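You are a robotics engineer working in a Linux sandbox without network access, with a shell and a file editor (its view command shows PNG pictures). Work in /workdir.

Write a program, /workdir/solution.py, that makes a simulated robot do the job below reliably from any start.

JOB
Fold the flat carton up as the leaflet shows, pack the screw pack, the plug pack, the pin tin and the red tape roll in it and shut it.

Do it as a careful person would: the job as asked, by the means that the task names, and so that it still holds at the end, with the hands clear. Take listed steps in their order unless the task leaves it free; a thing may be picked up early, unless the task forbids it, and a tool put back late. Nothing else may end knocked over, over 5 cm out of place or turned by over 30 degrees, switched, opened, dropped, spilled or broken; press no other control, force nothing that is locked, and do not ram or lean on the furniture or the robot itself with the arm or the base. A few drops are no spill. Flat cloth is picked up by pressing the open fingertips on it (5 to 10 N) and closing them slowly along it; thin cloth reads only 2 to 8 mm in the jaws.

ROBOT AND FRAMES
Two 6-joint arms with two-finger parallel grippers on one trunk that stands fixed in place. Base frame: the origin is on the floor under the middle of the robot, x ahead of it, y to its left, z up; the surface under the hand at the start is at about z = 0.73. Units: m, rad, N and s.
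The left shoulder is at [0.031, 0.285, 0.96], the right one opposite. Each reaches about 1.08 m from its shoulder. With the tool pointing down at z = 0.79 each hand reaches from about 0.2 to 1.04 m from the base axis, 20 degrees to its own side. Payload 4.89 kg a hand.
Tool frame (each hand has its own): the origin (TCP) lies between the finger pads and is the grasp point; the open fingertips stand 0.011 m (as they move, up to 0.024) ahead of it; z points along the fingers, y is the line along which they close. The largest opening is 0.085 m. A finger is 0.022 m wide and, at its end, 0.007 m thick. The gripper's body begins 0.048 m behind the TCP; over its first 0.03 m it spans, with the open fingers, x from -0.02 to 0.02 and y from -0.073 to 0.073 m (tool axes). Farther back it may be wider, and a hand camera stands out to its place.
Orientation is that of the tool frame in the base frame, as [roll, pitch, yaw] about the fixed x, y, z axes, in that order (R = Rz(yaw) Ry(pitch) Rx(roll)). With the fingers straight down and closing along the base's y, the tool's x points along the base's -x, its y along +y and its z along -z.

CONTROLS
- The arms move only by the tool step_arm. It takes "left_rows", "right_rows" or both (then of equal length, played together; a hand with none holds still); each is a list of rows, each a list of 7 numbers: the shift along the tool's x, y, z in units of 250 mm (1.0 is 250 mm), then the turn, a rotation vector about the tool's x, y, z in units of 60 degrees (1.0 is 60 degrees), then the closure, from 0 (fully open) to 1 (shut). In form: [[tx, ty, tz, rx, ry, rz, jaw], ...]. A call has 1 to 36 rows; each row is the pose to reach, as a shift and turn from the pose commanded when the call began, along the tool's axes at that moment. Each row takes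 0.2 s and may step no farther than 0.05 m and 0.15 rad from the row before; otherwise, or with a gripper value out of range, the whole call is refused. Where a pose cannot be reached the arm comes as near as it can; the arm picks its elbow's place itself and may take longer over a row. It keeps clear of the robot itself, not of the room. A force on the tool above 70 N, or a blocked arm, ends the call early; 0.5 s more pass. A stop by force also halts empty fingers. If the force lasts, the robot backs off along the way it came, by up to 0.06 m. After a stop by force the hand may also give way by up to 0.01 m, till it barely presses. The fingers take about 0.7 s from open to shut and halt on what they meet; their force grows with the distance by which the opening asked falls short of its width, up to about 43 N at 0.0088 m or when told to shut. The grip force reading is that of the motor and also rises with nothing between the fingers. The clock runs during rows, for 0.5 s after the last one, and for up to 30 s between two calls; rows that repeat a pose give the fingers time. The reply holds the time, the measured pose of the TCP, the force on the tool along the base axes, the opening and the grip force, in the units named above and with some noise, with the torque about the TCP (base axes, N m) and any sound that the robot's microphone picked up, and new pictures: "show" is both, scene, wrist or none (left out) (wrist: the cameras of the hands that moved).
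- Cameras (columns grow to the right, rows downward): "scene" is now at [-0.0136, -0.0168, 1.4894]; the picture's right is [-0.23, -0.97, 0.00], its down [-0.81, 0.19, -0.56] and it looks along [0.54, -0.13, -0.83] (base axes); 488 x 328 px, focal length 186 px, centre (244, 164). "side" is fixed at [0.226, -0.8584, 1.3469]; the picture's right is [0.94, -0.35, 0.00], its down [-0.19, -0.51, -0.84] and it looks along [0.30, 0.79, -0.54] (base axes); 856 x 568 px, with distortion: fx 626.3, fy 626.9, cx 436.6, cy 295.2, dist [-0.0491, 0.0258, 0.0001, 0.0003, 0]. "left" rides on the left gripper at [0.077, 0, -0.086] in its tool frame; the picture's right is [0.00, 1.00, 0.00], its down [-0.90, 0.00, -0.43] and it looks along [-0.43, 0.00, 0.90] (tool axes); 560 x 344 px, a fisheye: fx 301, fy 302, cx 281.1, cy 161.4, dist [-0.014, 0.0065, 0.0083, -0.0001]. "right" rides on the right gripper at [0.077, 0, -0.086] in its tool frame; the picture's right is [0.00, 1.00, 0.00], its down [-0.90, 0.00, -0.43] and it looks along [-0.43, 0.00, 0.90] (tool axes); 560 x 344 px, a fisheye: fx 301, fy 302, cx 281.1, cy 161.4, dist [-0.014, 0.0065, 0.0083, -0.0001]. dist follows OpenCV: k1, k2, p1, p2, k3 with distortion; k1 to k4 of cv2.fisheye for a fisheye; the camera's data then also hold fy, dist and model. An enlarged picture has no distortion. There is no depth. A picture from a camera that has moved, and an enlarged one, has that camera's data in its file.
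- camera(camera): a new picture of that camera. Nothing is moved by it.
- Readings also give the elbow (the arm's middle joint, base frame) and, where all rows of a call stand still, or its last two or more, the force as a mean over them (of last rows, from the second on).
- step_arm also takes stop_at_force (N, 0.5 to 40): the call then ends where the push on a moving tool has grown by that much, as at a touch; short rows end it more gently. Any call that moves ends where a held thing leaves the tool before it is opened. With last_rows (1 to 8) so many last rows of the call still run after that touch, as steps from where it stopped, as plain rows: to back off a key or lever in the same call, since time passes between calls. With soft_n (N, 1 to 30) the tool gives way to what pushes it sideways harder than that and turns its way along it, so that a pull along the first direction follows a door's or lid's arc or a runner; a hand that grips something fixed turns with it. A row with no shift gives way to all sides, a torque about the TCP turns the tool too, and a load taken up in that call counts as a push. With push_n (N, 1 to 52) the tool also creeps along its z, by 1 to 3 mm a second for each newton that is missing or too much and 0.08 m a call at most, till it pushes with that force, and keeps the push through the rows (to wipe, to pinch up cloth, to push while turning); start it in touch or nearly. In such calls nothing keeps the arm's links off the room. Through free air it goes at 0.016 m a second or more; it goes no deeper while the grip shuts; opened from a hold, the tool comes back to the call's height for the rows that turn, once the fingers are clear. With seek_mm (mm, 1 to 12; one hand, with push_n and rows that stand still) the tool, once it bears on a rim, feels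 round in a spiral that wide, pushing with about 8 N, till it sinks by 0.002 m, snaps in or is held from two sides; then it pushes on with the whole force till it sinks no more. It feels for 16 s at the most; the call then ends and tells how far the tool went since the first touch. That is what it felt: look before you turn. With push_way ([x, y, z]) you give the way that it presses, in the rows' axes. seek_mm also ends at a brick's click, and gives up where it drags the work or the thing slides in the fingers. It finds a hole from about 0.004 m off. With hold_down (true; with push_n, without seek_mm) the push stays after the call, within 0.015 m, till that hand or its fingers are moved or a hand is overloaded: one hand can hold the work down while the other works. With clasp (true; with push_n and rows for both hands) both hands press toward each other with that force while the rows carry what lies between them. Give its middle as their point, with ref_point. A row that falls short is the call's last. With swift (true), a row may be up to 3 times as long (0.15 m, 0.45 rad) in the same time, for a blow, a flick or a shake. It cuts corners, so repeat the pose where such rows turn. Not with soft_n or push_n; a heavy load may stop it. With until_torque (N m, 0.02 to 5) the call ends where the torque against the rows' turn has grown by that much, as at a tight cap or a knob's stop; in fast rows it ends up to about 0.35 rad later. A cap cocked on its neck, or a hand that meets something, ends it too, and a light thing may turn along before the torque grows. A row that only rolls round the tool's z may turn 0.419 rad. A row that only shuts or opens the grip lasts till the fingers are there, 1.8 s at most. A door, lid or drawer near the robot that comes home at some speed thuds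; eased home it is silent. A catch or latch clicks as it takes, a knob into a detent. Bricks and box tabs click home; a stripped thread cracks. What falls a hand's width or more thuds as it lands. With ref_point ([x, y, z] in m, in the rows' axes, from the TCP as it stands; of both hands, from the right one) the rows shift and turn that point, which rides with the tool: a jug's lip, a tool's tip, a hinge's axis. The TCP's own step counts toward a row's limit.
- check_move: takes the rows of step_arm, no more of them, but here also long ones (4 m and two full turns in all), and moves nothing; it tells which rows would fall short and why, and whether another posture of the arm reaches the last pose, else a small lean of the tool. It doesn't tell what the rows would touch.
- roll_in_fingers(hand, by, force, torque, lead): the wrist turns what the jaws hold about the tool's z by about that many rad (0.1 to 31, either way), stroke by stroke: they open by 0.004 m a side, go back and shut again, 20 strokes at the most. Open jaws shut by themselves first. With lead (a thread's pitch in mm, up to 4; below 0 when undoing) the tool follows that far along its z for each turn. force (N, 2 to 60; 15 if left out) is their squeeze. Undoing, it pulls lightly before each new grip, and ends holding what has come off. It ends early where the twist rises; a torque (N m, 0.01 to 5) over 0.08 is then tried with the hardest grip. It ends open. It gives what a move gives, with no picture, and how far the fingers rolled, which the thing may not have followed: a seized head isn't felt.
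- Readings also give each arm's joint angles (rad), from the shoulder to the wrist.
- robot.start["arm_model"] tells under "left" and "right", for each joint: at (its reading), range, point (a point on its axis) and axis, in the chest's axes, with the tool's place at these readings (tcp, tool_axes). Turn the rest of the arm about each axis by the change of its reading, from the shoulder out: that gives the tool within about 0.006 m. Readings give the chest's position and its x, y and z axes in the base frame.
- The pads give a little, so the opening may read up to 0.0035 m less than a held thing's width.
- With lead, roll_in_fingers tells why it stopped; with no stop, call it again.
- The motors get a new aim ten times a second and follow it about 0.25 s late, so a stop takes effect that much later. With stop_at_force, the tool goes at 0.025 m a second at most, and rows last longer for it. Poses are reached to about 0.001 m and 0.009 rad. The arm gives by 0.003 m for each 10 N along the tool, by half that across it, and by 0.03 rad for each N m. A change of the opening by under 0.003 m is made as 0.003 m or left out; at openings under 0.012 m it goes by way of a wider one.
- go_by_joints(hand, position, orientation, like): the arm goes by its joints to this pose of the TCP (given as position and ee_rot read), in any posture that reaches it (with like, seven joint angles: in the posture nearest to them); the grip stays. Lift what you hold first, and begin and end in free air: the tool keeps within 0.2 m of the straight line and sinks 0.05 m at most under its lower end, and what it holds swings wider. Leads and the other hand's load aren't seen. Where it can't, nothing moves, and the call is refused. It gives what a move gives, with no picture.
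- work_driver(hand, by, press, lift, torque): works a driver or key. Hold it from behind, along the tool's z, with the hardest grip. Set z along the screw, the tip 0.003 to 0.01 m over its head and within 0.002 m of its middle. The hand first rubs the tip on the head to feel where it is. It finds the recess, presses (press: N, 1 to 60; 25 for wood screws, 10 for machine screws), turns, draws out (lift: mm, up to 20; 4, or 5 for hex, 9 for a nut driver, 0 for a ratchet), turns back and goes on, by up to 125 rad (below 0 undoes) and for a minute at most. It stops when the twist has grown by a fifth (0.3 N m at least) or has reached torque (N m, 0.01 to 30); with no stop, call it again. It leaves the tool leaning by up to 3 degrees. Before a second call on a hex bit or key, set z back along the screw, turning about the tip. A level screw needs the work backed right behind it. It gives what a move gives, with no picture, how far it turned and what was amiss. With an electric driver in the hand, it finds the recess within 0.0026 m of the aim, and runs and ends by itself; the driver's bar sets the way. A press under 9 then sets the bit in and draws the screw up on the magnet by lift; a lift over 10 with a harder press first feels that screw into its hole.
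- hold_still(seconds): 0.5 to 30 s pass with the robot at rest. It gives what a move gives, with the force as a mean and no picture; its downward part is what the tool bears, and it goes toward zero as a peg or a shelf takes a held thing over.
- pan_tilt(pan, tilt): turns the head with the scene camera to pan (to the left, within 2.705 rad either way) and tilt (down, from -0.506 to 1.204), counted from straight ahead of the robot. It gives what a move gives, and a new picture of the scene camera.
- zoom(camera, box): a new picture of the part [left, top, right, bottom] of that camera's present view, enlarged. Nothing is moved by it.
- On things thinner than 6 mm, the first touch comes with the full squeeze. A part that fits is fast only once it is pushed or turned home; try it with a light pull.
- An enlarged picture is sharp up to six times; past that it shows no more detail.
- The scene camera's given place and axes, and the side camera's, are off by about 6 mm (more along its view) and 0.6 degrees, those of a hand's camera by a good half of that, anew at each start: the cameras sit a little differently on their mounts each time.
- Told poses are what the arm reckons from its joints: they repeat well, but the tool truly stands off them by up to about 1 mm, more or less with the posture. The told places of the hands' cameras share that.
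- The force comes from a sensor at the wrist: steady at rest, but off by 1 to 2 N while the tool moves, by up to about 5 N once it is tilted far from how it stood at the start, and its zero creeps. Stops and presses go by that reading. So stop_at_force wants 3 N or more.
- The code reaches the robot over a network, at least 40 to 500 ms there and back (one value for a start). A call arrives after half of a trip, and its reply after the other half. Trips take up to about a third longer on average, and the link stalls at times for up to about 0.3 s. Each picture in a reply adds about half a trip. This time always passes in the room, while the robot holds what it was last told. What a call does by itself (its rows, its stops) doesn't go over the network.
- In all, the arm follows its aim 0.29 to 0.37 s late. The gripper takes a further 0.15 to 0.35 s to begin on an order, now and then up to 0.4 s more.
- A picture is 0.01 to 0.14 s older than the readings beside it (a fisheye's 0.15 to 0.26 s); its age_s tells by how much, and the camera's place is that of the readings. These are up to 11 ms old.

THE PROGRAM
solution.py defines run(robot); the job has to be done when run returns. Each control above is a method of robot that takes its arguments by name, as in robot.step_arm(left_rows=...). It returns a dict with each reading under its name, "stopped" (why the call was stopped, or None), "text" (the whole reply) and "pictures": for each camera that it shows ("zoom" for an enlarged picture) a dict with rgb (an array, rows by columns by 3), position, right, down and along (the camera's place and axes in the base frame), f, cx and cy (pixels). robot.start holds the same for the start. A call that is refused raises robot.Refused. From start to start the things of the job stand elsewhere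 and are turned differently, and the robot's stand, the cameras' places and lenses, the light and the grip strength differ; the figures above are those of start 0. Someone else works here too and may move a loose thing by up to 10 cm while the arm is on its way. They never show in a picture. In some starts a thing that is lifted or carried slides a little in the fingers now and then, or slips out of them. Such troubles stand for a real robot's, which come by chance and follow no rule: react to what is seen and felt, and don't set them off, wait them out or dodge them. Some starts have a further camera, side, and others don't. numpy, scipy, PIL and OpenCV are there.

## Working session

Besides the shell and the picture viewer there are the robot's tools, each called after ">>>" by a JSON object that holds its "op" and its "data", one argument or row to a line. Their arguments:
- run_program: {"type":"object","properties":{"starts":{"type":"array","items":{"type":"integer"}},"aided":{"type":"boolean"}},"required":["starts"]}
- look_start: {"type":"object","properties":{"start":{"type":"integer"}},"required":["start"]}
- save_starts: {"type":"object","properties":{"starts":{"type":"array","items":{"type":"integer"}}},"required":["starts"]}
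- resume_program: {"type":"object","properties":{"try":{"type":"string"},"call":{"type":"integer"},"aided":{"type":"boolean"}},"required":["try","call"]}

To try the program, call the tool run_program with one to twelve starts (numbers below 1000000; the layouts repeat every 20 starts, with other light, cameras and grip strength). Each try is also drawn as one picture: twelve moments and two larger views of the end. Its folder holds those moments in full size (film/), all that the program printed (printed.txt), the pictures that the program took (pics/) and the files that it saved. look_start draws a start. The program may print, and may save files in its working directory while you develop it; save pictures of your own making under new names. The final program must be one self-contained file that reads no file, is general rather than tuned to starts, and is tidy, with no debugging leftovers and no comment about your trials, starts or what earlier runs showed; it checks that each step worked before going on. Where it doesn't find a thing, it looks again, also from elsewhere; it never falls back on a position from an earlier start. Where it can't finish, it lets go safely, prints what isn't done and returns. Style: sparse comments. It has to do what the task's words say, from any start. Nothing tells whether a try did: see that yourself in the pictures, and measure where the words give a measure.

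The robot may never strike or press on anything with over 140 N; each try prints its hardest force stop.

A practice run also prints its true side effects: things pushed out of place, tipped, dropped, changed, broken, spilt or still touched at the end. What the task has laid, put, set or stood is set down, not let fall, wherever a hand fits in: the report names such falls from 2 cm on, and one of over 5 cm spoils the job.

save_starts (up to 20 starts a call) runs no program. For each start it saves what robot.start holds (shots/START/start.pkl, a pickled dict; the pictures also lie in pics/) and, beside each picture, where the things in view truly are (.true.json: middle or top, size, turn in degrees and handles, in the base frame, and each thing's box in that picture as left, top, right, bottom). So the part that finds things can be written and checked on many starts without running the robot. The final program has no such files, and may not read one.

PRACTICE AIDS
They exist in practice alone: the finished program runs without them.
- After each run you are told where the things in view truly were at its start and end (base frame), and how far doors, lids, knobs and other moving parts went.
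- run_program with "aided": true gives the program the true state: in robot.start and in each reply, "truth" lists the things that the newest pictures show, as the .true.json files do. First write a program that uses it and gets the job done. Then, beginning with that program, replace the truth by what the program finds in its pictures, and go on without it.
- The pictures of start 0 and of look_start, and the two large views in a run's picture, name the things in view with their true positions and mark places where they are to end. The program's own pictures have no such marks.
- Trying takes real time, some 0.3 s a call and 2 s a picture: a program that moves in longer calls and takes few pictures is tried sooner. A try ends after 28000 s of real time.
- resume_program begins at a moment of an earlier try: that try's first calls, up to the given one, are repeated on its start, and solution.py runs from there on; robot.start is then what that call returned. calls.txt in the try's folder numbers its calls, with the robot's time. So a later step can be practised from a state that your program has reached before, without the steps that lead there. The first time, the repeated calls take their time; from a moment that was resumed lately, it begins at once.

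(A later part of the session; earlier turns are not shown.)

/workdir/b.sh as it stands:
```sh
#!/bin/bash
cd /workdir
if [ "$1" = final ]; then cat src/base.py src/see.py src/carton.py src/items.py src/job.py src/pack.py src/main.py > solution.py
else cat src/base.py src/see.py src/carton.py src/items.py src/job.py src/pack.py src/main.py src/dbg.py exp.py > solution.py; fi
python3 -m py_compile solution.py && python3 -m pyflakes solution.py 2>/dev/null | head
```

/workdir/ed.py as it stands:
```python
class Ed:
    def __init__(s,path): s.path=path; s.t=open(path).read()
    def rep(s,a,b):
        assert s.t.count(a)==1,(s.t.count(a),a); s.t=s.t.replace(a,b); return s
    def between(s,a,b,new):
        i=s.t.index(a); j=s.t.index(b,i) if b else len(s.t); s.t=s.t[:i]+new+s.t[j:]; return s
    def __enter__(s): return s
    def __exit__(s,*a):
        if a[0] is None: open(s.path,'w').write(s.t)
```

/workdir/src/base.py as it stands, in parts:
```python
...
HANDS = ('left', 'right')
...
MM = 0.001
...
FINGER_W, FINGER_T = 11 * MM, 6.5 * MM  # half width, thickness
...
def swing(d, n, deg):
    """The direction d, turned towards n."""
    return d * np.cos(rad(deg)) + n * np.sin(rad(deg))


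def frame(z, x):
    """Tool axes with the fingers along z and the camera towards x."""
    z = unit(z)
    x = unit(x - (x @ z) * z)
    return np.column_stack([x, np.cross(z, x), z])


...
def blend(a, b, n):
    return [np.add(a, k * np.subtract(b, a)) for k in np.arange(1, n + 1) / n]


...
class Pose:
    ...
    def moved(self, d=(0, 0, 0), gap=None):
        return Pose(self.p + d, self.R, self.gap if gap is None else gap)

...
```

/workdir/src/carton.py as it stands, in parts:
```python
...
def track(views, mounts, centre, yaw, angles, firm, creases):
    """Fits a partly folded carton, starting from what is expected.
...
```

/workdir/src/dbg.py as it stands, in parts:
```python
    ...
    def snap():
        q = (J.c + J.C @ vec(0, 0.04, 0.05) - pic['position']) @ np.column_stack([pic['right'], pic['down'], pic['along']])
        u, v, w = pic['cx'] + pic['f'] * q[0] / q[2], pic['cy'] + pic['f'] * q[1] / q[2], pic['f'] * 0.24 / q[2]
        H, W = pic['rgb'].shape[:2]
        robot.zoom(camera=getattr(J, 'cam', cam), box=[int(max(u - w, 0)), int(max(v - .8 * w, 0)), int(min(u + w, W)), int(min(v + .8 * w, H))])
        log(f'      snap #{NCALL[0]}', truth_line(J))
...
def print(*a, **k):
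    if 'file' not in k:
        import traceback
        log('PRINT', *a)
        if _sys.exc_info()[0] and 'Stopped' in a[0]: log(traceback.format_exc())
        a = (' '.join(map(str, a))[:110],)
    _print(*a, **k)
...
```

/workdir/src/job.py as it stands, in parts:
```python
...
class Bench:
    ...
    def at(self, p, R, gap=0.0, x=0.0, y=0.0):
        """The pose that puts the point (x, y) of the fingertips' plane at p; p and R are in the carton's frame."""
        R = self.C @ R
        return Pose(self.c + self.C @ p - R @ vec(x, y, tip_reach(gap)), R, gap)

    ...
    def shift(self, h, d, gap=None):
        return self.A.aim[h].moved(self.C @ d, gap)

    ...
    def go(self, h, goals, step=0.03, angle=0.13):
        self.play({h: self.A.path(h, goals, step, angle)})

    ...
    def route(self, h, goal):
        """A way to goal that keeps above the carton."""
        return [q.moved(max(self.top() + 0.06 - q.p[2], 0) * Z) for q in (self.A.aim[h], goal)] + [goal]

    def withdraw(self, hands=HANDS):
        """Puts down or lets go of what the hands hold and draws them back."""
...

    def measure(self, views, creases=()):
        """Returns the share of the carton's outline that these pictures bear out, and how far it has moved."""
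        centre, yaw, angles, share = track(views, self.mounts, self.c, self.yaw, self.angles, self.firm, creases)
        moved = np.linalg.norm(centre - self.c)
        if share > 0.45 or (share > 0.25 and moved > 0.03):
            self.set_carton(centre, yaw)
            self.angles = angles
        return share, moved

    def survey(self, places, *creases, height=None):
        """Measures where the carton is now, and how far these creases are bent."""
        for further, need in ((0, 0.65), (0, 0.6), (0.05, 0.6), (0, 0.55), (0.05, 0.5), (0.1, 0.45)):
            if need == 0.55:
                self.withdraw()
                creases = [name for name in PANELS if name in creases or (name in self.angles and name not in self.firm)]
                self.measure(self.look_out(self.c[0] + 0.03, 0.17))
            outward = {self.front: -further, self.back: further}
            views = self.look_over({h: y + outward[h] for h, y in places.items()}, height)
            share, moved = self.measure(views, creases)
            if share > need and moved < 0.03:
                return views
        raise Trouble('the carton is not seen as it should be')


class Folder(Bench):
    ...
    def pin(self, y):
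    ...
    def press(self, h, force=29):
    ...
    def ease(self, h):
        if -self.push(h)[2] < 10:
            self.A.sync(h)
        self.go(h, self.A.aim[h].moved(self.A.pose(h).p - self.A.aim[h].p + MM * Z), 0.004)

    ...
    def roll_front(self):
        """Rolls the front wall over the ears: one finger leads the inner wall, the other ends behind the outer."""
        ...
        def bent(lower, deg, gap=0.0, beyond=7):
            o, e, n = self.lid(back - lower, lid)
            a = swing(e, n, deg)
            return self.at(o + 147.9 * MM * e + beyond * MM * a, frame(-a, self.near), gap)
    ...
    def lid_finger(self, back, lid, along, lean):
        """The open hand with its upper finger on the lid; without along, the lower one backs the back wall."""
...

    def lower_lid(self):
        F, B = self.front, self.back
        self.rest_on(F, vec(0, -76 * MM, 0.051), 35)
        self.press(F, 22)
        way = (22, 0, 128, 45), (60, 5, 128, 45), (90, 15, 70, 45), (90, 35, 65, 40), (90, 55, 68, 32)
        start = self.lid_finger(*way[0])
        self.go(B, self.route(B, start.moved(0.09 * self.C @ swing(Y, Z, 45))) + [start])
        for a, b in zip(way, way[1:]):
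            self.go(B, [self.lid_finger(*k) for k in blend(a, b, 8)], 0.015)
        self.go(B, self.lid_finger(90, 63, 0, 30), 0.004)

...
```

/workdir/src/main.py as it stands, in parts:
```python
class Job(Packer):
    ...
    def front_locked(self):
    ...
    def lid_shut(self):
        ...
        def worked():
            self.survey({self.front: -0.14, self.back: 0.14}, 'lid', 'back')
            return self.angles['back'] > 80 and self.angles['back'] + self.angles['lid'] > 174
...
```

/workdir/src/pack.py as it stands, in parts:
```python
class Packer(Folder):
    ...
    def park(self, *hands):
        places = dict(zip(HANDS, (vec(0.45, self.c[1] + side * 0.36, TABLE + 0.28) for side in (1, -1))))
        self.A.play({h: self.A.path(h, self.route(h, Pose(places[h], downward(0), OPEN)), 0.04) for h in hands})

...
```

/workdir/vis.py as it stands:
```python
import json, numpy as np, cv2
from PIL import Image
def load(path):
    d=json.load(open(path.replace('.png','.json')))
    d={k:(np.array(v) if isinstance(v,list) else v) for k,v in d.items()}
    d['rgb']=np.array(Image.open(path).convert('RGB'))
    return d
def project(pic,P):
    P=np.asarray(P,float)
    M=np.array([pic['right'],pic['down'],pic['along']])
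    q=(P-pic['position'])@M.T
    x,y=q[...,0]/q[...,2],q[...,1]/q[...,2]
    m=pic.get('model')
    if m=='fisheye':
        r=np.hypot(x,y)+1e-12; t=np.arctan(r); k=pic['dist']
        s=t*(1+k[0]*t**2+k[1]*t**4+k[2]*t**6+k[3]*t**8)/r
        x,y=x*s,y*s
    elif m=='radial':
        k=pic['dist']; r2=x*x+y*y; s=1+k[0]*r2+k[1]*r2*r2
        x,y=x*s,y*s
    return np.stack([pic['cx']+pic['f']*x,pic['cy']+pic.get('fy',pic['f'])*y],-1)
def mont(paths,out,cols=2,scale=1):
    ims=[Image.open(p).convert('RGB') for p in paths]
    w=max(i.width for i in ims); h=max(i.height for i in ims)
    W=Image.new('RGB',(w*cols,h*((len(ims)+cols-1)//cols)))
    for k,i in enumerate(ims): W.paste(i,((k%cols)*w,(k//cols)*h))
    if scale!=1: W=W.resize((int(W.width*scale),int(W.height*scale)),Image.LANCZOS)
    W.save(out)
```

```bash
cd /workdir; grep -E '^23[1-5] ' runs/066_start130/calls.txt
```

```text
231 639.5 s step_arm
232 644.2 s step_arm
233 651.5 s step_arm
234 657.3 s step_arm
235 659.8 s step_arm
```

>>> {"op": "resume_program", "data": {
  "try": "066_start130",
  "call": 233,
  "aided": true
}}

```text
start 130: the program ran to its end; ended at 804 s after 54 calls; force stops 0; side effects: none; picture: runs/068_start130/film.png
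truly, at the start (base frame, m): flat carton middle [0.573, 0.092, 0.743], turned -180.0 degrees; screw pack middle [0.623, 0.333, 0.752], turned 131.0 degrees; flat carton inside top [0.573, 0.09, 0.745], turned -180.0 degrees; plug pack middle [0.662, 0.436, 0.748], turned -85.0 degrees; pin tin middle [0.59, -0.277, 0.751], turned 165.0 degrees; red tape roll middle [0.603, -0.39, 0.748], turned -169.0 degrees; flat carton lid flap middle [0.573, -0.206, 0.743], turned to 0.0 degrees (shut 90.0, open 0.0); flat carton lid middle [0.573, -0.112, 0.743], turned to 0.0 degrees (shut 90.0, open 0.0); flat carton right lid wing middle [0.472, -0.115, 0.743], turned to 0.0 degrees (shut 90.0, open 0.0); flat carton left front ear middle [0.685, 0.197, 0.743], turned to -0.0 degrees (shut 90.0, open 0.0); flat carton left lid wing middle [0.674, -0.115, 0.743], turned to 0.0 degrees (shut 90.0, open 0.0); flat carton inner wall middle [0.573, 0.252, 0.743], turned to 0.0 degrees (shut 90.0, open 0.0); flat carton back wall middle [0.573, -0.013, 0.743], turned to -0.0 degrees (shut 90.0, open 0.0); flat carton right back ear middle [0.462, -0.012, 0.743], turned to 0.0 degrees (shut 90.0, open 0.0); flat carton wall top middle [0.573, 0.224, 0.743], turned to 0.0 degrees (shut 90.0, open 0.0); flat carton front wall middle [0.573, 0.196, 0.743], turned to -0.0 degrees (shut 90.0, open 0.0)
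truly, at the end (base frame, m): flat carton middle [0.575, 0.102, 0.743], turned -179.0 degrees; screw pack middle [0.611, 0.135, 0.755], turned 90.0 degrees; flat carton inside top [0.575, 0.1, 0.745], turned -179.0 degrees; plug pack middle [0.535, 0.09, 0.755], turned -92.0 degrees; pin tin middle [0.606, 0.083, 0.754], turned -96.0 degrees; red tape roll middle [0.543, 0.144, 0.754], turned -114.0 degrees; flat carton right lid wing middle [0.498, 0.027, 0.854], turned to 99.4 degrees (shut 90.0, open 0.0); flat carton lid middle [0.577, 0.009, 0.855], turned to 51.4 degrees (shut 90.0, open 0.0); flat carton lid flap middle [0.576, 0.044, 0.938], turned to 44.5 degrees (shut 90.0, open 0.0); flat carton wall top middle [0.574, 0.178, 0.794], turned to 90.4 degrees (shut 90.0, open 0.0); flat carton front wall middle [0.574, 0.181, 0.769], turned to 89.4 degrees (shut 90.0, open 0.0); flat carton inner wall middle [0.574, 0.174, 0.769], turned to 88.8 degrees (shut 90.0, open 0.0); flat carton right back ear middle [0.519, 0.026, 0.768], turned to 90.7 degrees (shut 90.0, open 0.0); flat carton back wall middle [0.577, 0.008, 0.763], turned to 52.0 degrees (shut 90.0, open 0.0); flat carton left front ear middle [0.63, 0.179, 0.768], turned to 89.6 degrees (shut 90.0, open 0.0); flat carton left lid wing middle [0.656, 0.03, 0.854], turned to 98.2 degrees (shut 90.0, open 0.0)
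truly, parts that move: flat carton lid flap turns from 90 (shut) to 0 (open) degrees: 0 at the start, 0 to 94.4 on the way, 44.5 at the end; flat carton lid turns from 90 (shut) to 0 (open) degrees: 0 at the start, 0 to 86.7 on the way, 51.4 at the end; flat carton right lid wing turns from 90 (shut) to 0 (open) degrees: 0 at the start, 0 to 106.2 on the way, 99.4 at the end; flat carton left front ear turns from 90 (shut) to 0 (open) degrees: -0 at the start, -0 to 90 on the way, 89.6 at the end; flat carton left lid wing turns from 90 (shut) to 0 (open) degrees: 0 at the start, 0 to 106.2 on the way, 98.2 at the end; flat carton inner wall turns from 90 (shut) to 0 (open) degrees: 0 at the start, 0 to 88.8 on the way, 88.8 at the end; flat carton back wall turns from 90 (shut) to 0 (open) degrees: -0 at the start, -0 to 90.6 on the way, 52 at the end; flat carton right back ear turns from 90 (shut) to 0 (open) degrees: 0 at the start, 0 to 125.7 on the way, 90.7 at the end
Trying again: the carton is not under the hand
Trying again: the carton is not under the hand
Stopped it did not work in several tries
```

```bash
cd /workdir; r=$(ls runs | tail -1); echo $r; cut -c1-210 runs/$r/log.txt | tail -n +10; cat lg.sh; ls runs/$r/pics | grep zoom
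```

```text
068_start130
#239 t=678 lower_lid:966<act:1314 | B tip=[0.5, 50.9, 65.0] F=[-1, -1, -2] gap=69.3 oF=[1, 2, -18]
#240 t=680 ease:693<bad:1476 | F tip=[-0.5, -77.8, 51.3] F=[0, 0, 0] gap=0.0
#241 t=682 bad:1476<act:1315 | F tip=[0.2, -200.2, 129.5] F=[0, -1, 1] gap=0.0
#242 t=686 bad:1477<act:1315 | B tip=[-0.1, 50.4, 35.8] F=[-3, 2, -12] gap=70.5 ERR=6mm,1d
      snap #244 true-est=(-0.7,0.8,0.0) fr=89 to=91 in=89 ba=90 li=87 fl=54 s+=90 fe+=90 be+=93 w+=99 s-=90 be-=92 w-=98
#245 t=691 bad:1479<act:1315 | B tip=[-0.2, 84.8, 123.3] F=[0, 0, 0] gap=69.3
      snap #246 true-est=(-0.7,0.8,0.0) fr=89 to=90 in=89 ba=62 li=57 fl=44 s+=90 fe+=90 be+=90 w+=99 s-=90 be-=89 w-=98
#247 t=696 look:584<look_over:605 | F tip=[30.4, -140.5, 159.1] F=[0, 0, 0] gap=84.7 | B tip=[28.3, 140.6, 159.4] F=[-1, 1, 0] gap=85.0
   SURVEY moved=(0.5,0.2,-0.5) share=0.54 li=1 ba=88 w+=101 w-=101 be+=84 be-=87 fl=88 || true-est=(-1.2,0.5,0.5) fr=89 to=90 in=89 ba=52 li=51 fl=44 s+=90 fe+=90 be+=90 w+=99 s-=90 be-=89 w-=98
#248 t=700 look:584<look_over:605 | F tip=[30.2, -140.5, 159.4] F=[0, 0, 1] gap=84.7 | B tip=[28.8, 140.8, 157.9] F=[0, 0, -1] gap=85.0
   SURVEY moved=(-0.1,-0.3,-0.0) share=0.56 li=3 ba=87 w+=101 w-=101 be+=84 be-=87 fl=88 || true-est=(-1.0,0.8,0.5) fr=89 to=90 in=89 ba=52 li=51 fl=44 s+=90 fe+=90 be+=90 w+=99 s-=90 be-=89 w-=98
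#249 t=704 look:584<look_over:605 | F tip=[29.9, -190.1, 159.8] F=[0, 0, 0] gap=84.7 | B tip=[28.6, 190.8, 158.9] F=[0, 1, -1] gap=85.0
   SURVEY moved=(-0.8,0.5,0.8) share=0.74 li=5 ba=81 w+=101 w-=103 be+=84 be-=87 fl=88 || true-est=(-0.3,0.3,-0.2) fr=89 to=90 in=89 ba=52 li=51 fl=44 s+=90 fe+=90 be+=90 w+=99 s-=90 fe-=90 be-=89 w-=98
#250 t=710 rest_on:668<lower_lid:959 | F tip=[-0.2, -75.8, 111.1] F=[1, 0, 0] gap=0.0
#251 t=713 touch:544<rest_on:669 | F tip=[-0.7, -76.1, 65.6] F=[1, -1, 0] gap=0.0
#252 t=716 touch:544<rest_on:669 | F tip=[-0.0, -76.5, 52.6] F=[1, -1, 0] gap=0.0 ERR=5mm,0d STOP stopped in row 9 (left hand): the force on the tool changed 
#253 t=717 press:688<lower_lid:960 | F tip=[-0.4, -77.3, 51.6] F=[0, 2, -20] gap=0.0 ERR=9mm,1d
#254 t=722 lower_lid:963<act:1314 | B tip=[0.7, 275.9, 27.6] F=[0, 1, -1] gap=70.5 oF=[1, 2, -19]
#255 t=726 lower_lid:965<act:1314 | B tip=[0.5, 188.9, 130.9] F=[0, 1, -1] gap=70.5 oF=[1, 2, -18]
#256 t=728 lower_lid:965<act:1314 | B tip=[0.6, 90.8, 91.7] F=[0, 0, -1] gap=70.5 oF=[1, 2, -18]
#257 t=731 lower_lid:965<act:1314 | B tip=[-0.4, 74.0, 84.0] F=[1, -2, -7] gap=72.5 ERR=3mm,0d oF=[1, 2, -18]
#258 t=733 lower_lid:965<act:1314 | B tip=[-1.4, 63.5, 80.8] F=[-3, -19, -19] gap=73.9 ERR=11mm,2d oF=[1, 4, -18]
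#259 t=735 lower_lid:966<act:1314 | B tip=[-2.9, 58.3, 79.9] F=[-3, -21, -28] gap=74.8 ERR=16mm,2d oF=[2, 7, -18]
#260 t=736 ease:693<tuck_flap:974 | F tip=[-0.0, -79.5, 52.6] F=[1, 2, -2] gap=0.0 oF=[0, -12, -22]
#261 t=739 tuck_flap:975<act:1315 | F tip=[0.3, -93.0, 120.4] F=[0, 0, 1] gap=0.0 oF=[2, -2, -8]
#262 t=742 tuck_flap:977<act:1315 | F tip=[0.4, -72.0, 88.8] F=[1, 5, 2] gap=0.0 oF=[0, -8, -9]
#263 t=745 tuck_flap:979<act:1315 | B tip=[-0.9, 52.5, 52.7] F=[1, -4, -9] gap=75.1 ERR=4mm,0d | F tip=[0.6, -78.8, 54.8] F=[0, 1, 0] gap=0.0
#264 t=746 tuck_flap:981<act:1315 | B tip=[-1.1, 52.7, 50.7] F=[0, -4, -12] gap=76.0 ERR=6mm,1d
#266 t=748 tuck_flap:982<act:1315 | F tip=[-0.5, -127.7, 84.8] F=[0, -1, 0] gap=0.0
#266 t=748 tuck_flap:982<act:1315 | F tip=[-0.5, -127.7, 84.8] F=[0, -1, 0] gap=0.0
#267 t=750 tuck_flap:983<act:1315 | B tip=[-0.1, 49.8, 35.5] F=[-2, 1, -10] gap=70.5 ERR=5mm,1d
#269 t=755 tuck_flap:985<act:1315 | B tip=[0.7, 85.3, 124.3] F=[0, 1, -1] gap=69.6
#270 t=759 look:584<look_over:605 | F tip=[29.8, -140.6, 159.1] F=[0, -1, 1] gap=85.0 | B tip=[28.8, 140.8, 159.1] F=[-1, 1, 0] gap=85.0
   SURVEY moved=(-0.1,11.0,-0.1) share=0.64 li=14 ba=87 w+=101 w-=103 be+=85 be-=86 fl=88 || true-est=(-0.3,-21.7,-0.2) fr=89 to=90 in=89 ba=52 li=51 fl=44 s+=90 fe+=90 be+=91 w+=99 s-=90 fe-=90 be-=92 w-=98
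#271 t=764 look:584<look_over:605 | F tip=[29.6, -140.2, 159.4] F=[0, -1, 1] gap=85.0 | B tip=[28.5, 140.8, 159.5] F=[-1, 0, 0] gap=85.0
   SURVEY moved=(-0.0,-1.8,-0.1) share=0.72 li=17 ba=84 w+=101 w-=103 be+=85 be-=85 fl=88 || true-est=(-0.3,-19.9,-0.1) fr=89 to=90 in=89 ba=52 li=51 fl=44 s+=90 fe+=90 be+=91 w+=99 s-=90 fe-=90 be-=92 w-=98
#272 t=769 rest_on:668<lower_lid:959 | F tip=[1.1, -75.5, 111.4] F=[1, -1, 0] gap=0.0
#273 t=772 touch:544<rest_on:669 | F tip=[-0.3, -76.8, 66.2] F=[1, -1, 0] gap=0.0
#274 t=775 touch:544<rest_on:669 | F tip=[-0.6, -76.1, 47.8] F=[1, -1, 0] gap=0.0
PRINT Trying again: the carton is not under the hand
#275 t=777 withdraw:579<attempt:1239 | F tip=[0.6, -121.3, 163.9] F=[1, -1, 0] gap=0.0
#276 t=782 look:584<look_over:605 | F tip=[30.2, -139.1, 159.4] F=[0, -1, 0] gap=85.0 | B tip=[28.8, 140.7, 159.0] F=[0, 0, 0] gap=85.0
   SURVEY moved=(-0.1,0.4,0.0) share=0.71 li=19 ba=84 w+=101 w-=103 be+=85 be-=85 fl=88 || true-est=(-0.2,-20.3,-0.2) fr=89 to=90 in=89 ba=52 li=51 fl=44 s+=92 fe+=90 be+=91 w+=99 s-=92 fe-=90 be-=92 w-=98
#277 t=787 rest_on:668<lower_lid:959 | F tip=[0.4, -76.9, 111.0] F=[1, -1, 1] gap=0.0
#278 t=790 touch:544<rest_on:669 | F tip=[-1.0, -75.0, 66.2] F=[1, -1, 1] gap=0.0
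#279 t=792 touch:544<rest_on:669 | F tip=[-0.2, -76.3, 47.9] F=[1, 0, 0] gap=0.0
PRINT Trying again: the carton is not under the hand
#280 t=795 withdraw:579<attempt:1239 | F tip=[0.8, -122.0, 163.6] F=[1, -1, 1] gap=0.0
#281 t=799 look:584<look_over:605 | F tip=[30.0, -140.2, 160.1] F=[0, -1, 0] gap=85.0 | B tip=[28.3, 140.2, 158.9] F=[-1, 1, 0] gap=85.0
   SURVEY moved=(0.1,-0.0,0.0) share=0.70 li=19 ba=84 w+=102 w-=103 be+=85 be-=85 fl=88 || true-est=(-0.3,-20.3,-0.2) fr=89 to=90 in=89 ba=52 li=51 fl=44 s+=92 fe+=90 be+=91 w+=99 s-=92 fe-=90 be-=92 w-=98
PRINT Stopped it did not work in several tries
Traceback (most recent call last):
  File "solution.py", line 1483, in run
    J.lid_shut()
    ~~~~~~~~~~^^
  File "solution.py", line 1320, in lid_shut
    self.attempt(act, worked)
    ~~~~~~~~~~~~^^^^^^^^^^^^^
  File "solution.py", line 1242, in attempt
    raise Trouble('it did not work in several tries')
<run_path>.Trouble: it did not work in several tries

#282 t=804 park:1034 | F tip=[118.5, -362.4, 255.0] F=[0, -1, 0] gap=85.0 | B tip=[131.9, 357.7, 255.3] F=[0, 1, -1] gap=85.0
      snap #283 true-est=(-0.3,-20.3,-0.2) fr=89 to=90 in=89 ba=52 li=51 fl=44 s+=92 fe+=90 be+=91 w+=99 s-=92 fe-=90 be-=92 w-=98
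END true-est=(-0.3,-20.3,-0.2) fr=89 to=90 in=89 ba=52 li=51 fl=44 s+=92 fe+=90 be+=91 w+=99 s-=92 fe-=90 be-=92 w-=98 scre=[-37, -53, 12],0 plug=[40, -9, 12],0 pin =[-31, -1, 11],0 red =[31, -63, 11],0
#!/bin/bash
# short digest of a run's log
grep -nE "PRINT|ITEM|END|Traceback|Error|out of reach|CLEAR=-|CLEAR=[0-4]$|limit|share=0\.[0-6]|moved=\(-?[0-9]{2}|,-?[0-9]{2}\.[0-9],-?[0-9.]+\) share" runs/$1/log.txt | cut -c1-${2:-190}
298_zoom.json
298_zoom.png
300_zoom.json
300_zoom.png
340_zoom.json
340_zoom.png
```

```bash
cd /workdir; python3 - <<'E'
from ed import Ed
with Ed('src/job.py') as e:
    e.rep('''    def measure(self, views, creases=()):
        """Returns the share of the carton's outline that these pictures bear out, and how far it has moved."""
        centre, yaw, angles, share = track(views, self.mounts, self.c, self.yaw, self.angles, self.firm, creases)
''','''    def measure(self, views, creases=(), sprung=None):
        """Returns the share of the carton's outline that these pictures bear out, and how far it has moved."""
        shapes = [self.angles] + ([self.angles | sprung] if sprung else [])
        fits = [track(views, self.mounts, self.c, self.yaw, shape, self.firm, creases) for shape in shapes]
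        centre, yaw, angles, share = max(fits, key=lambda f: f[3])
''')
    e.rep('''    def survey(self, places, *creases, height=None):
        """Measures where the carton is now, and how far these creases are bent."""
''','''    def survey(self, places, *creases, height=None, sprung=None):
        """Measures where the carton is and how far these creases are bent. sprung: their angles if a fold let go."""
''')
    e.rep("share, moved = self.measure(views, creases)","share, moved = self.measure(views, creases, sprung)")
    e.between("        way = (22, 0, 128, 45), (60, 5, 128, 45)","        self.go(B, self.lid_finger(90, 63, 0, 30), 0.004)",'''        if self.angles['lid'] < 30:
            way = (22, 0, 128, 45), (60, 5, 128, 45), (90, 15, 70, 45), (90, 35, 65, 40), (90, 55, 68, 32)
            legs = [[self.lid_finger(*k) for k in (a, *blend(a, b, 8))] for a, b in zip(way, way[1:])]
            outward = swing(Y, Z, 45)
        else:  # Pushed high up, a lid that is bent already would dip its wings behind the ears.
            legs = [[self.wall_finger(*k) for k in blend((35, 84), (90, 42), 11)]]
            outward = swing(Y, Z, 10)
        self.go(B, self.route(B, legs[0][0].moved(0.09 * self.C @ outward)) + legs[0][:1])
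        for leg in legs:
            self.go(B, leg[1:], 0.015)
''')
    e.rep('''    def lower_lid(self):
''','''    def wall_finger(self, back, lean):
        """The open hand with its lower finger behind the back wall."""
        R, gap = frame(swing(-Z, -Y, lean), self.near), 0.07
        tip = (79 * Y + 44 * swing(Y, Z, back) + 4 * swing(Y, Z, back - 90)) * MM
        return self.at(tip, R, gap, y=-np.sign(R[2, 1]) * (gap + FINGER_T) / 2)

    def lower_lid(self):
''')
with Ed('src/main.py') as e:
    e.rep("self.survey({self.front: -0.14, self.back: 0.14}, 'lid', 'back')","self.survey({self.front: -0.14, self.back: 0.14}, 'lid', 'back', sprung=dict(back=52, lid=51, flap=44))")
E
bash b.sh
```

```text
(no output)
```

>>> {"op": "resume_program", "data": {
  "try": "066_start130",
  "call": 233,
  "aided": true
}}

```text
start 130: the program ran to its end; ended at 751 s after 37 calls; force stops 0; side effects: none; picture: runs/069_start130/film.png
truly, at the start (base frame, m): flat carton middle [0.573, 0.092, 0.743], turned -180.0 degrees; screw pack middle [0.623, 0.333, 0.752], turned 131.0 degrees; flat carton inside top [0.573, 0.09, 0.745], turned -180.0 degrees; plug pack middle [0.662, 0.436, 0.748], turned -85.0 degrees; pin tin middle [0.59, -0.277, 0.751], turned 165.0 degrees; red tape roll middle [0.603, -0.39, 0.748], turned -169.0 degrees; flat carton lid flap middle [0.573, -0.206, 0.743], turned to 0.0 degrees (shut 90.0, open 0.0); flat carton lid middle [0.573, -0.112, 0.743], turned to 0.0 degrees (shut 90.0, open 0.0); flat carton right lid wing middle [0.472, -0.115, 0.743], turned to 0.0 degrees (shut 90.0, open 0.0); flat carton left front ear middle [0.685, 0.197, 0.743], turned to -0.0 degrees (shut 90.0, open 0.0); flat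 carton left lid wing middle [0.674, -0.115, 0.743], turned to 0.0 degrees (shut 90.0, open 0.0); flat carton inner wall middle [0.573, 0.252, 0.743], turned to 0.0 degrees (shut 90.0, open 0.0); flat carton back wall middle [0.573, -0.013, 0.743], turned to -0.0 degrees (shut 90.0, open 0.0); flat carton right back ear middle [0.462, -0.012, 0.743], turned to 0.0 degrees (shut 90.0, open 0.0); flat carton wall top middle [0.573, 0.224, 0.743], turned to 0.0 degrees (shut 90.0, open 0.0); flat carton front wall middle [0.573, 0.196, 0.743], turned to -0.0 degrees (shut 90.0, open 0.0)
truly, at the end (base frame, m): flat carton middle [0.575, 0.091, 0.743], turned -179.0 degrees; screw pack middle [0.611, 0.122, 0.755], turned 91.0 degrees; flat carton inside top [0.575, 0.09, 0.745], turned -179.0 degrees; plug pack middle [0.539, 0.058, 0.755], turned -89.0 degrees; pin tin middle [0.606, 0.061, 0.754], turned -103.0 degrees; red tape roll middle [0.542, 0.12, 0.754], turned -110.0 degrees; flat carton right back ear middle [0.518, 0.014, 0.768], turned to 89.5 degrees (shut 90.0, open 0.0); flat carton wall top middle [0.574, 0.167, 0.794], turned to 90.3 degrees (shut 90.0, open 0.0); flat carton back wall middle [0.576, 0.011, 0.769], turned to 87.6 degrees (shut 90.0, open 0.0); flat carton front wall middle [0.574, 0.171, 0.769], turned to 89.4 degrees (shut 90.0, open 0.0); flat carton inner wall middle [0.574, 0.163, 0.769], turned to 88.9 degrees (shut 90.0, open 0.0); flat carton lid flap middle [0.574, 0.159, 0.767], turned to 85.0 degrees (shut 90.0, open 0.0); flat carton left front ear middle [0.631, 0.168, 0.768], turned to 89.6 degrees (shut 90.0, open 0.0); flat carton left back ear middle [0.635, 0.016, 0.768], turned to 89.5 degrees (shut 90.0, open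 0.0); flat carton board middle [0.583, 0.02, 0.736], turned -90.0 degrees; flat carton right lid wing middle [0.496, 0.085, 0.771], turned to 98.6 degrees (shut 90.0, open 0.0)
truly, parts that move: flat carton lid flap turns from 90 (shut) to 0 (open) degrees: 0 at the start, 0 to 97.5 on the way, 85 at the end; flat carton lid turns from 90 (shut) to 0 (open) degrees: 0 at the start, 0 to 94.7 on the way, 94.7 at the end; flat carton right lid wing turns from 90 (shut) to 0 (open) degrees: 0 at the start, 0 to 99.5 on the way, 98.6 at the end; flat carton left front ear turns from 90 (shut) to 0 (open) degrees: -0 at the start, -0 to 90 on the way, 89.6 at the end; flat carton left lid wing turns from 90 (shut) to 0 (open) degrees: 0 at the start, 0 to 98.3 on the way, 97.5 at the end; flat carton inner wall turns from 90 (shut) to 0 (open) degrees: 0 at the start, 0 to 88.9 on the way, 88.9 at the end; flat carton back wall turns from 90 (shut) to 0 (open) degrees: -0 at the start, -0 to 90.6 on the way, 87.6 at the end; flat carton right back ear turns from 90 (shut) to 0 (open) degrees: 0 at the start, 0 to 93.3 on the way, 89.5 at the end
```

```bash
cd /workdir; r=$(ls runs | tail -1); echo $r; cut -c1-190 runs/$r/log.txt | tail -n +17 | head -40
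```

```text
069_start130
#247 t=696 look:584<look_over:605 | F tip=[30.5, -140.9, 159.3] F=[0, 0, 1] gap=84.7 | B tip=[28.5, 140.8, 159.2] F=[-1, 1, 0] gap=85.0
   SURVEY moved=(-0.3,-0.0,0.0) share=0.93 li=51 ba=52 w+=102 w-=102 be+=84 be-=87 fl=44 || true-est=(-0.3,0.8,-0.0) fr=89 to=90 in=89 ba=52 li=51 fl=44 s+=90 fe+=90 be+=90 w+=99 s-=90 be-=8
#248 t=702 rest_on:670<lower_lid:967 | F tip=[0.8, -74.9, 110.8] F=[1, -1, 0] gap=0.0
#249 t=705 touch:544<rest_on:671 | F tip=[-0.2, -76.1, 66.5] F=[2, -1, 0] gap=0.0
#250 t=708 touch:544<rest_on:671 | F tip=[-0.6, -76.4, 52.2] F=[1, 0, 0] gap=0.0 ERR=4mm,0d STOP stopped in row 10 (left hand): the force on the tool changed
#251 t=709 press:690<lower_lid:968 | F tip=[-1.0, -77.4, 50.4] F=[1, 2, -19] gap=0.0 ERR=8mm,1d
#252 t=715 lower_lid:976<act:1327 | B tip=[0.4, 108.9, 62.5] F=[0, -1, -2] gap=70.5 oF=[1, 1, -18]
#253 t=718 lower_lid:978<act:1327 | B tip=[-0.1, 55.7, 69.6] F=[-1, -1, 0] gap=70.5 oF=[2, 3, -18]
#254 t=720 lower_lid:979<act:1327 | B tip=[-0.2, 50.8, 64.3] F=[-1, -1, -2] gap=70.5 oF=[1, 3, -18]
#255 t=721 ease:695<tuck_flap:987 | F tip=[-0.5, -78.0, 50.9] F=[1, -1, 0] gap=0.0
#256 t=724 tuck_flap:988<act:1328 | F tip=[-0.1, -93.3, 119.6] F=[0, -1, 0] gap=0.0
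#257 t=727 tuck_flap:990<act:1328 | F tip=[-0.2, -71.8, 90.3] F=[-1, 2, 0] gap=0.0
#258 t=730 tuck_flap:992<act:1328 | B tip=[-1.0, 51.2, 48.1] F=[-1, -3, -3] gap=70.8 | F tip=[-0.3, -78.7, 55.2] F=[0, 2, 0] gap=0.0
#259 t=731 tuck_flap:994<act:1328 | B tip=[-1.0, 50.8, 44.9] F=[-2, -3, -6] gap=71.3
#260 t=732 tuck_flap:995<act:1328 | F tip=[-0.3, -128.2, 85.2] F=[0, 0, 0] gap=0.0
#261 t=734 tuck_flap:996<act:1328 | B tip=[-0.3, 50.4, 30.7] F=[-1, 2, -3] gap=70.8
#263 t=739 tuck_flap:998<act:1328 | B tip=[-0.2, 85.0, 123.1] F=[0, 1, 0] gap=70.5
#264 t=743 look:584<look_over:605 | F tip=[30.0, -141.2, 159.9] F=[0, 0, 1] gap=85.0 | B tip=[27.9, 141.1, 158.6] F=[0, 1, 0] gap=85.0
   SURVEY moved=(0.1,-1.0,0.0) share=0.92 li=92 ba=87 w+=102 w-=102 be+=85 be-=87 fl=88 || true-est=(-0.5,1.8,-0.1) fr=89 to=90 in=89 ba=88 li=95 fl=85 s+=90 fe+=90 be+=90 w+=99 s-=90 fe-=90
#265 t=750 park:1047 | F tip=[118.2, -360.7, 256.4] F=[0, -1, 0] gap=85.0 | B tip=[131.4, 357.4, 256.7] F=[0, 1, 0] gap=85.0
      snap #266 true-est=(-0.5,1.8,-0.1) fr=89 to=90 in=89 ba=88 li=95 fl=85 s+=90 fe+=90 be+=90 w+=99 s-=90 fe-=90 be-=90 w-=98
END true-est=(-0.5,1.8,-0.1) fr=89 to=90 in=89 ba=88 li=95 fl=85 s+=90 fe+=90 be+=90 w+=99 s-=90 fe-=90 be-=90 w-=98 scre=[-37, -29, 12],0 plug=[36, 34, 12],0 pin =[-31, 32, 11],0 red =[32, 
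```

```bash
cd /workdir; grep -n -B1 'SURVEY.* fr=4' runs/066_start127/log.txt | cut -c1-120 | head -3; c=$(grep -B1 'SURVEY.* fr=4' runs/066_start127/log.txt | head -1 | cut -d' ' -f1 | tr -d '#'); cat > body_lock.txt <<'E'
good = J.lock_front
def bad():
    J.lock_front = good
    J.pin(0.06); J.press(B); J.A.heard = ''; J.roll_front(); J.angles.update(front=90, top=90, inner=90)
    J.go(F, J.shift(F, 0.1 * Z)); J.ease(B); J.snap()
J.lock_front = lambda: (bad if first.pop() else good)()
first = [0] * 9 + [1]
J.lock_front, keep = (lambda: (bad() if first.pop() else good())), None
def bad():
    J.pin(0.06); J.press(B); J.A.heard = ''; J.roll_front(); J.angles.update(front=90, top=90, inner=90)
    J.go(F, J.shift(F, 0.1 * Z)); J.ease(B); J.snap()
try:
    J.front_locked(); J.survey({F: -0.14, B: 0.2})
except Trouble as e:
    print('Stopped', e)
J.withdraw(); J.park(*HANDS); J.snap()
E
python3 res.py 066_start127 $c < body_lock.txt; bash b.sh
```

```text
90-#88 t=244 look:583<look_over:604 | F tip=[28.5, -140.0, 159.9] F=[0, 0, -1] gap=85.0 oF=[0, -3, -28]
91:   SURVEY moved=(-1.0,1.4,0.0) share=0.97 fr=43 fe+=84 fe-=84 s+=88 s-=87 be-=-38 be+=-39 to=1 in=1 || true-est=(-0.3
t 244 pic 115
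['87 239.6 s step_arm\n', '88 243.9 s step_arm\n', '89 246.6 s step_arm\n']
```

>>> {"op": "resume_program", "data": {
  "try": "066_start127",
  "call": 88,
  "aided": true
}}

```text
start 127: the program ran to its end; ended at 408 s after 70 calls; force stops 2, the hardest at 80 N; side effects: none; picture: runs/070_start127/film.png
truly, at the start (base frame, m): flat carton middle [0.588, 0.037, 0.743], turned -180.0 degrees; screw pack middle [0.571, 0.271, 0.752], turned 8.0 degrees; flat carton inside top [0.588, 0.035, 0.745], turned -180.0 degrees; plug pack middle [0.641, 0.339, 0.752], turned -3.0 degrees; pin tin middle [0.697, -0.434, 0.751], turned 55.0 degrees; red tape roll middle [0.558, -0.349, 0.751], turned 60.0 degrees; flat carton inner wall middle [0.588, 0.197, 0.743], turned to 0.0 degrees (shut 90.0, open 0.0); flat carton left front ear middle [0.7, 0.142, 0.743], turned to -0.0 degrees (shut 90.0, open 0.0); flat carton wall top middle [0.588, 0.169, 0.743], turned to -0.0 degrees (shut 90.0, open 0.0); flat carton front wall middle [0.588, 0.141, 0.743], turned to -0.0 degrees (shut 90.0, open 0.0); flat carton left side middle [0.7, 0.037, 0.743], turned to 0.0 degrees (shut 90.0, open 0.0); flat carton lid flap middle [0.589, -0.261, 0.743], turned to 0.0 degrees (shut 90.0, open 0.0); flat carton right front ear middle [0.477, 0.142, 0.743], turned to -0.0 degrees (shut 90.0, open 0.0); flat carton left lid wing middle [0.69, -0.17, 0.743], turned to 0.0 degrees (shut 90.0, open 0.0); flat carton lid middle [0.589, -0.167, 0.743], turned to 0.0 degrees (shut 90.0, open 0.0); flat carton right side middle [0.477, 0.037, 0.743], turned to 0.0 degrees (shut 90.0, open 0.0)
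truly, at the end (base frame, m): flat carton middle [0.593, 0.031, 0.743], turned -180.0 degrees; screw pack middle [0.571, 0.271, 0.752], turned 8.0 degrees; flat carton inside top [0.593, 0.029, 0.745], turned -180.0 degrees; plug pack middle [0.641, 0.339, 0.752], turned -3.0 degrees; pin tin middle [0.698, -0.434, 0.751], turned 55.0 degrees; red tape roll middle [0.558, -0.349, 0.751], turned 60.0 degrees; flat carton lid flap middle [0.594, -0.267, 0.744], turned to 0.0 degrees (shut 90.0, open 0.0); flat carton right lid wing middle [0.492, -0.176, 0.744], turned to 0.0 degrees (shut 90.0, open 0.0); flat carton lid middle [0.594, -0.172, 0.744], turned to -0.0 degrees (shut 90.0, open 0.0); flat carton right back ear middle [0.49, -0.067, 0.769], turned to -38.7 degrees (shut 90.0, open 0.0); flat carton wall top middle [0.593, 0.139, 0.786], turned to 61.5 degrees (shut 90.0, open 0.0); flat carton inner wall middle [0.593, 0.121, 0.807], turned to 20.9 degrees (shut 90.0, open 0.0); flat carton right front ear middle [0.536, 0.108, 0.768], turned to 87.8 degrees (shut 90.0, open 0.0); flat carton front wall middle [0.593, 0.126, 0.763], turned to 52.0 degrees (shut 90.0, open 0.0); flat carton left lid wing middle [0.695, -0.175, 0.744], turned to -0.0 degrees (shut 90.0, open 0.0); flat carton back wall middle [0.594, -0.073, 0.744], turned to 0.0 degrees (shut 90.0, open 0.0)
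truly, parts that move: flat carton inner wall turns from 90 (shut) to 0 (open) degrees: 0 at the start, 0 to 49.9 on the way, 20.9 at the end; flat carton left front ear turns from 90 (shut) to 0 (open) degrees: -0 at the start, -70.3 to 156.2 on the way, 87.8 at the end; flat carton wall top turns from 90 (shut) to 0 (open) degrees: -0 at the start, -0 to 108.3 on the way, 61.5 at the end; flat carton front wall turns from 90 (shut) to 0 (open) degrees: -0 at the start, -0.1 to 90.7 on the way, 52 at the end; flat carton left side turns from 90 (shut) to 0 (open) degrees: 0 at the start, 0 to 158.3 on the way, 90.6 at the end; flat carton lid flap turns from 90 (shut) to 0 (open) degrees: 0 at the start, 0 to 0 on the way, 0 at the end; flat carton right front ear turns from 90 (shut) to 0 (open) degrees: -0 at the start, -70.7 to 158.4 on the way, 87.8 at the end; flat carton left lid wing turns from 90 (shut) to 0 (open) degrees: 0 at the start, 0 to 0 on the way, -0 at the end
Trying again: stopped in row 2 (left hand): the force on the tool passed its limit at 80 N (the readings are f
Trying again: stopped in row 2 (left hand): the force on the tool passed its limit at 76 N (the readings are f
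Trying again: stopped in row 1 (left hand): the held thing left the tool; the commanded pose is now the measur
Stopped it did not work in several tries
```

```bash
cd /workdir; r=$(ls runs | tail -1); echo $r; cut -c1-200 runs/$r/log.txt | tail -n +8 | head -48
```

```text
070_start127
#96 t=264 roll_front:809<bad:1495 | F tip=[-0.2, -67.2, 19.8] F=[0, 1, -7] gap=26.8 ERR=3mm,0d oF=[0, -2, -28]
#98 t=268 bad:1496<attempt:1249 | F tip=[0.1, -67.9, 117.2] F=[0, -1, 1] gap=25.6
#98 t=268 bad:1496<attempt:1249 | F tip=[0.1, -67.9, 117.2] F=[0, -1, 1] gap=25.6
#99 t=269 ease:695<bad:1496 | B tip=[1.6, 59.6, 7.2] F=[0, 0, 0] gap=0.0
      snap #100 true-est=(0.7,-0.5,-0.2) fr=52 to=55 in=23 s+=91 fe+=91 be+=-39 s-=91 fe-=88 be-=-38
#101 t=271 look:584<look_over:605 | F tip=[28.5, -140.5, 159.7] F=[0, -1, 0] gap=84.8
   SURVEY moved=(0.4,-0.0,0.0) share=0.86 fr=51 fe+=84 fe-=84 s+=89 s-=91 be-=-38 be+=-38 to=89 in=90 || true-est=(0.3,-0.4,-0.2) fr=52 to=55 in=23 s+=91 fe+=91 be+=-39 s-=91 fe-=88 be-=-38
#102 t=274 look:584<look_over:605 | F tip=[29.0, -140.5, 159.5] F=[0, 0, -1] gap=84.8
   SURVEY moved=(-0.3,-0.3,0.0) share=0.96 fr=52 to=45 in=36 fe+=84 fe-=84 s+=90 s-=91 be-=-38 be+=-38 || true-est=(0.7,-0.2,-0.2) fr=52 to=55 in=23 s+=91 fe+=91 be+=-39 s-=91 fe-=88 be-=-38
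#103 t=277 press:690<lock_front:818 | B tip=[1.4, 59.7, 6.2] F=[-2, -1, -28] gap=0.0 ERR=12mm,1d
#104 t=278 descend:548<roll_front:807 | F tip=[0.0, -155.2, 101.5] F=[1, -1, -1] gap=50.1 oF=[-2, -1, -28]
#105 t=281 descend:549<roll_front:807 | F tip=[0.1, -155.3, 69.4] F=[1, 0, -1] gap=50.1 oF=[-2, -1, -28]
#106 t=283 roll_front:809<lock_front:821 | F tip=[0.3, -75.2, 75.0] F=[0, 0, 0] gap=50.1 oF=[-1, 0, -28]
#107 t=286 roll_front:809<lock_front:821 | F tip=[0.5, -69.9, 68.1] F=[0, -1, 0] gap=50.1 oF=[-1, 0, -28]
#108 t=288 roll_front:809<lock_front:821 | F tip=[0.4, -62.1, 54.5] F=[1, 0, -2] gap=50.1 oF=[-1, 0, -28]
#109 t=291 roll_front:809<lock_front:821 | F tip=[0.2, -60.7, 48.1] F=[-2, 2, -15] gap=48.4 ERR=7mm,1d oF=[0, 0, -27]
#110 t=294 roll_front:809<lock_front:821 | F tip=[-0.0, -67.7, 45.2] F=[-9, 17, -41] gap=45.6 ERR=18mm,2d oF=[1, -1, -26]
#111 t=296 roll_front:809<lock_front:821 | F tip=[-0.3, -74.1, 43.3] F=[-13, 20, -58] gap=37.2 ERR=26mm,2d oF=[2, -2, -26]
#112 t=297 lock_front:826<attempt:1249 | F tip=[-1.0, -74.4, 45.6] F=[-3, 2, -12] gap=29.3 ERR=40mm,3d oF=[-2, -1, -4] STOP stopped in row 2 (left hand): the force on the tool passed i
PRINT Trying again: stopped in row 2 (left hand): the force on the tool passed its limit at 80 N (the readings are from after the stop); the commanded pose is now the measured one
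#113 t=300 withdraw:579<attempt:1252 | F tip=[-1.7, -71.5, 170.6] F=[0, 0, 1] gap=29.3 ERR=5mm,1d stops so far: 1, the hardest at 80 N
#114 t=302 withdraw:579<attempt:1252 | B tip=[1.9, 104.4, 122.2] F=[0, 0, 1] gap=0.0 ERR=2mm,0d stops so far: 1, the hardest at 80 N
#115 t=304 look:584<look_over:605 | F tip=[28.0, -141.7, 154.0] F=[0, -1, 0] gap=84.8 ERR=6mm,1d stops so far: 1, the hardest at 80 N
   SURVEY moved=(-1.4,1.1,-0.2) share=0.89 fr=48 to=89 in=90 fe+=84 fe-=84 s+=90 s-=91 be-=-38 be+=-39 || true-est=(0.1,-0.3,-0.0) fr=48 to=60 in=22 s+=90 fe+=87 be+=-39 s-=90 fe-=87 be-=-38
#116 t=307 look:584<look_over:605 | F tip=[29.0, -140.9, 158.7] F=[1, 0, 0] gap=84.8 stops so far: 1, the hardest at 80 N
   SURVEY moved=(0.3,0.3,0.0) share=0.96 fr=48 to=51 in=33 fe+=84 fe-=84 s+=90 s-=91 be-=-38 be+=-39 || true-est=(-0.2,-0.6,-0.1) fr=48 to=60 in=22 s+=90 fe+=87 be+=-39 s-=90 fe-=87 be-=-38
#117 t=310 withdraw:579<pin:678 | B tip=[3.9, 146.9, 239.4] F=[0, 0, 2] gap=0.0 stops so far: 1, the hardest at 80 N
#118 t=313 rest_on:670<pin:679 | B tip=[-0.2, 59.9, 61.5] F=[1, 0, 1] gap=0.0 stops so far: 1, the hardest at 80 N
#119 t=316 touch:544<rest_on:671 | B tip=[-0.6, 59.9, 15.4] F=[0, 0, 1] gap=0.0 stops so far: 1, the hardest at 80 N
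#120 t=318 touch:544<rest_on:671 | B tip=[0.0, 59.8, 6.9] F=[0, 0, 0] gap=0.0 ERR=9mm,0d STOP stopped in row 7 (right hand): the force on the tool changed
#121 t=320 look:584<look_over:605 | F tip=[28.8, -110.3, 159.7] F=[0, 0, -1] gap=84.8 stops so far: 1, the hardest at 80 N
   SURVEY moved=(0.0,0.0,0.1) share=1.00 fr=47 to=51 in=33 fe+=84 fe-=84 s+=91 s-=91 be-=-38 be+=-39 || true-est=(-0.2,-0.6,-0.1) fr=48 to=60 in=22 s+=90 fe+=87 be+=-39 s-=90 fe-=87 be-=-38
#122 t=322 press:690<lock_front:818 | B tip=[0.2, 60.0, 6.6] F=[-3, 0, -28] gap=0.0 ERR=13mm,1d stops so far: 1, the hardest at 80 N
#123 t=324 descend:548<roll_front:807 | F tip=[0.7, -152.6, 102.3] F=[0, -1, -1] gap=49.7 oF=[-2, 0, -29] stops so far: 1, the hardest at 80 N
#124 t=326 descend:549<roll_front:807 | F tip=[0.7, -152.5, 69.7] F=[0, 0, -1] gap=49.7 oF=[-2, 0, -28] stops so far: 1, the hardest at 80 N
#125 t=328 roll_front:809<lock_front:821 | F tip=[0.8, -73.8, 72.6] F=[0, 0, 0] gap=49.7 oF=[-1, 0, -28] stops so far: 1, the hardest at 80 N
#126 t=331 roll_front:809<lock_front:821 | F tip=[1.0, -70.9, 70.0] F=[0, 0, 0] gap=49.7 oF=[-1, 0, -28] stops so far: 1, the hardest at 80 N
#127 t=334 roll_front:809<lock_front:821 | F tip=[0.3, -63.8, 56.0] F=[-1, 0, -2] gap=50.1 oF=[-1, 0, -28] stops so far: 1, the hardest at 80 N
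#128 t=336 roll_front:809<lock_front:821 | F tip=[0.5, -61.1, 47.9] F=[0, 1, -11] gap=50.4 ERR=5mm,1d oF=[0, 0, -28] stops so far: 1, the hardest at 80 N
#129 t=338 roll_front:809<lock_front:821 | F tip=[0.2, -68.3, 45.2] F=[-8, 17, -41] gap=45.6 ERR=18mm,2d oF=[1, -1, -27] stops so far: 1, the hardest at 80 N
#130 t=341 roll_front:809<lock_front:821 | F tip=[0.0, -75.1, 42.3] F=[-11, 21, -57] gap=39.3 ERR=25mm,2d oF=[3, -1, -26] stops so far: 1, the hardest at 80 N
#131 t=342 lock_front:826<attempt:1249 | F tip=[-0.8, -73.9, 38.3] F=[-1, -1, -3] gap=32.0 ERR=33mm,2d oF=[-2, -1, -4] STOP stopped in row 2 (left hand): the force on the tool passed i
PRINT Trying again: stopped in row 2 (left hand): the force on the tool passed its limit at 76 N (the readings are from after the stop); the commanded pose is now the measured one
#132 t=344 withdraw:579<attempt:1252 | F tip=[-0.6, -72.3, 168.9] F=[0, 0, 0] gap=29.3 oF=[-2, 0, -4] stops so far: 2, the hardest at 80 N
#133 t=347 withdraw:579<attempt:1252 | B tip=[-1.0, 104.3, 123.0] F=[0, 0, 1] gap=0.0 stops so far: 2, the hardest at 80 N
#134 t=349 look:584<look_over:605 | F tip=[28.7, -141.4, 160.3] F=[0, 0, -1] gap=85.0 stops so far: 2, the hardest at 80 N
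   SURVEY moved=(-0.9,0.5,-0.1) share=0.89 fr=47 to=89 in=90 fe+=84 fe-=84 s+=91 s-=91 be-=-38 be+=-39 || true-est=(-0.4,-0.1,-0.1) fr=47 to=61 in=21 s+=90 fe+=87 be+=-39 s-=90 fe-=87 be-=-38
#135 t=352 look:584<look_over:605 | F tip=[28.4, -140.7, 160.1] F=[0, 0, -1] gap=85.0 stops so far: 2, the hardest at 80 N
```

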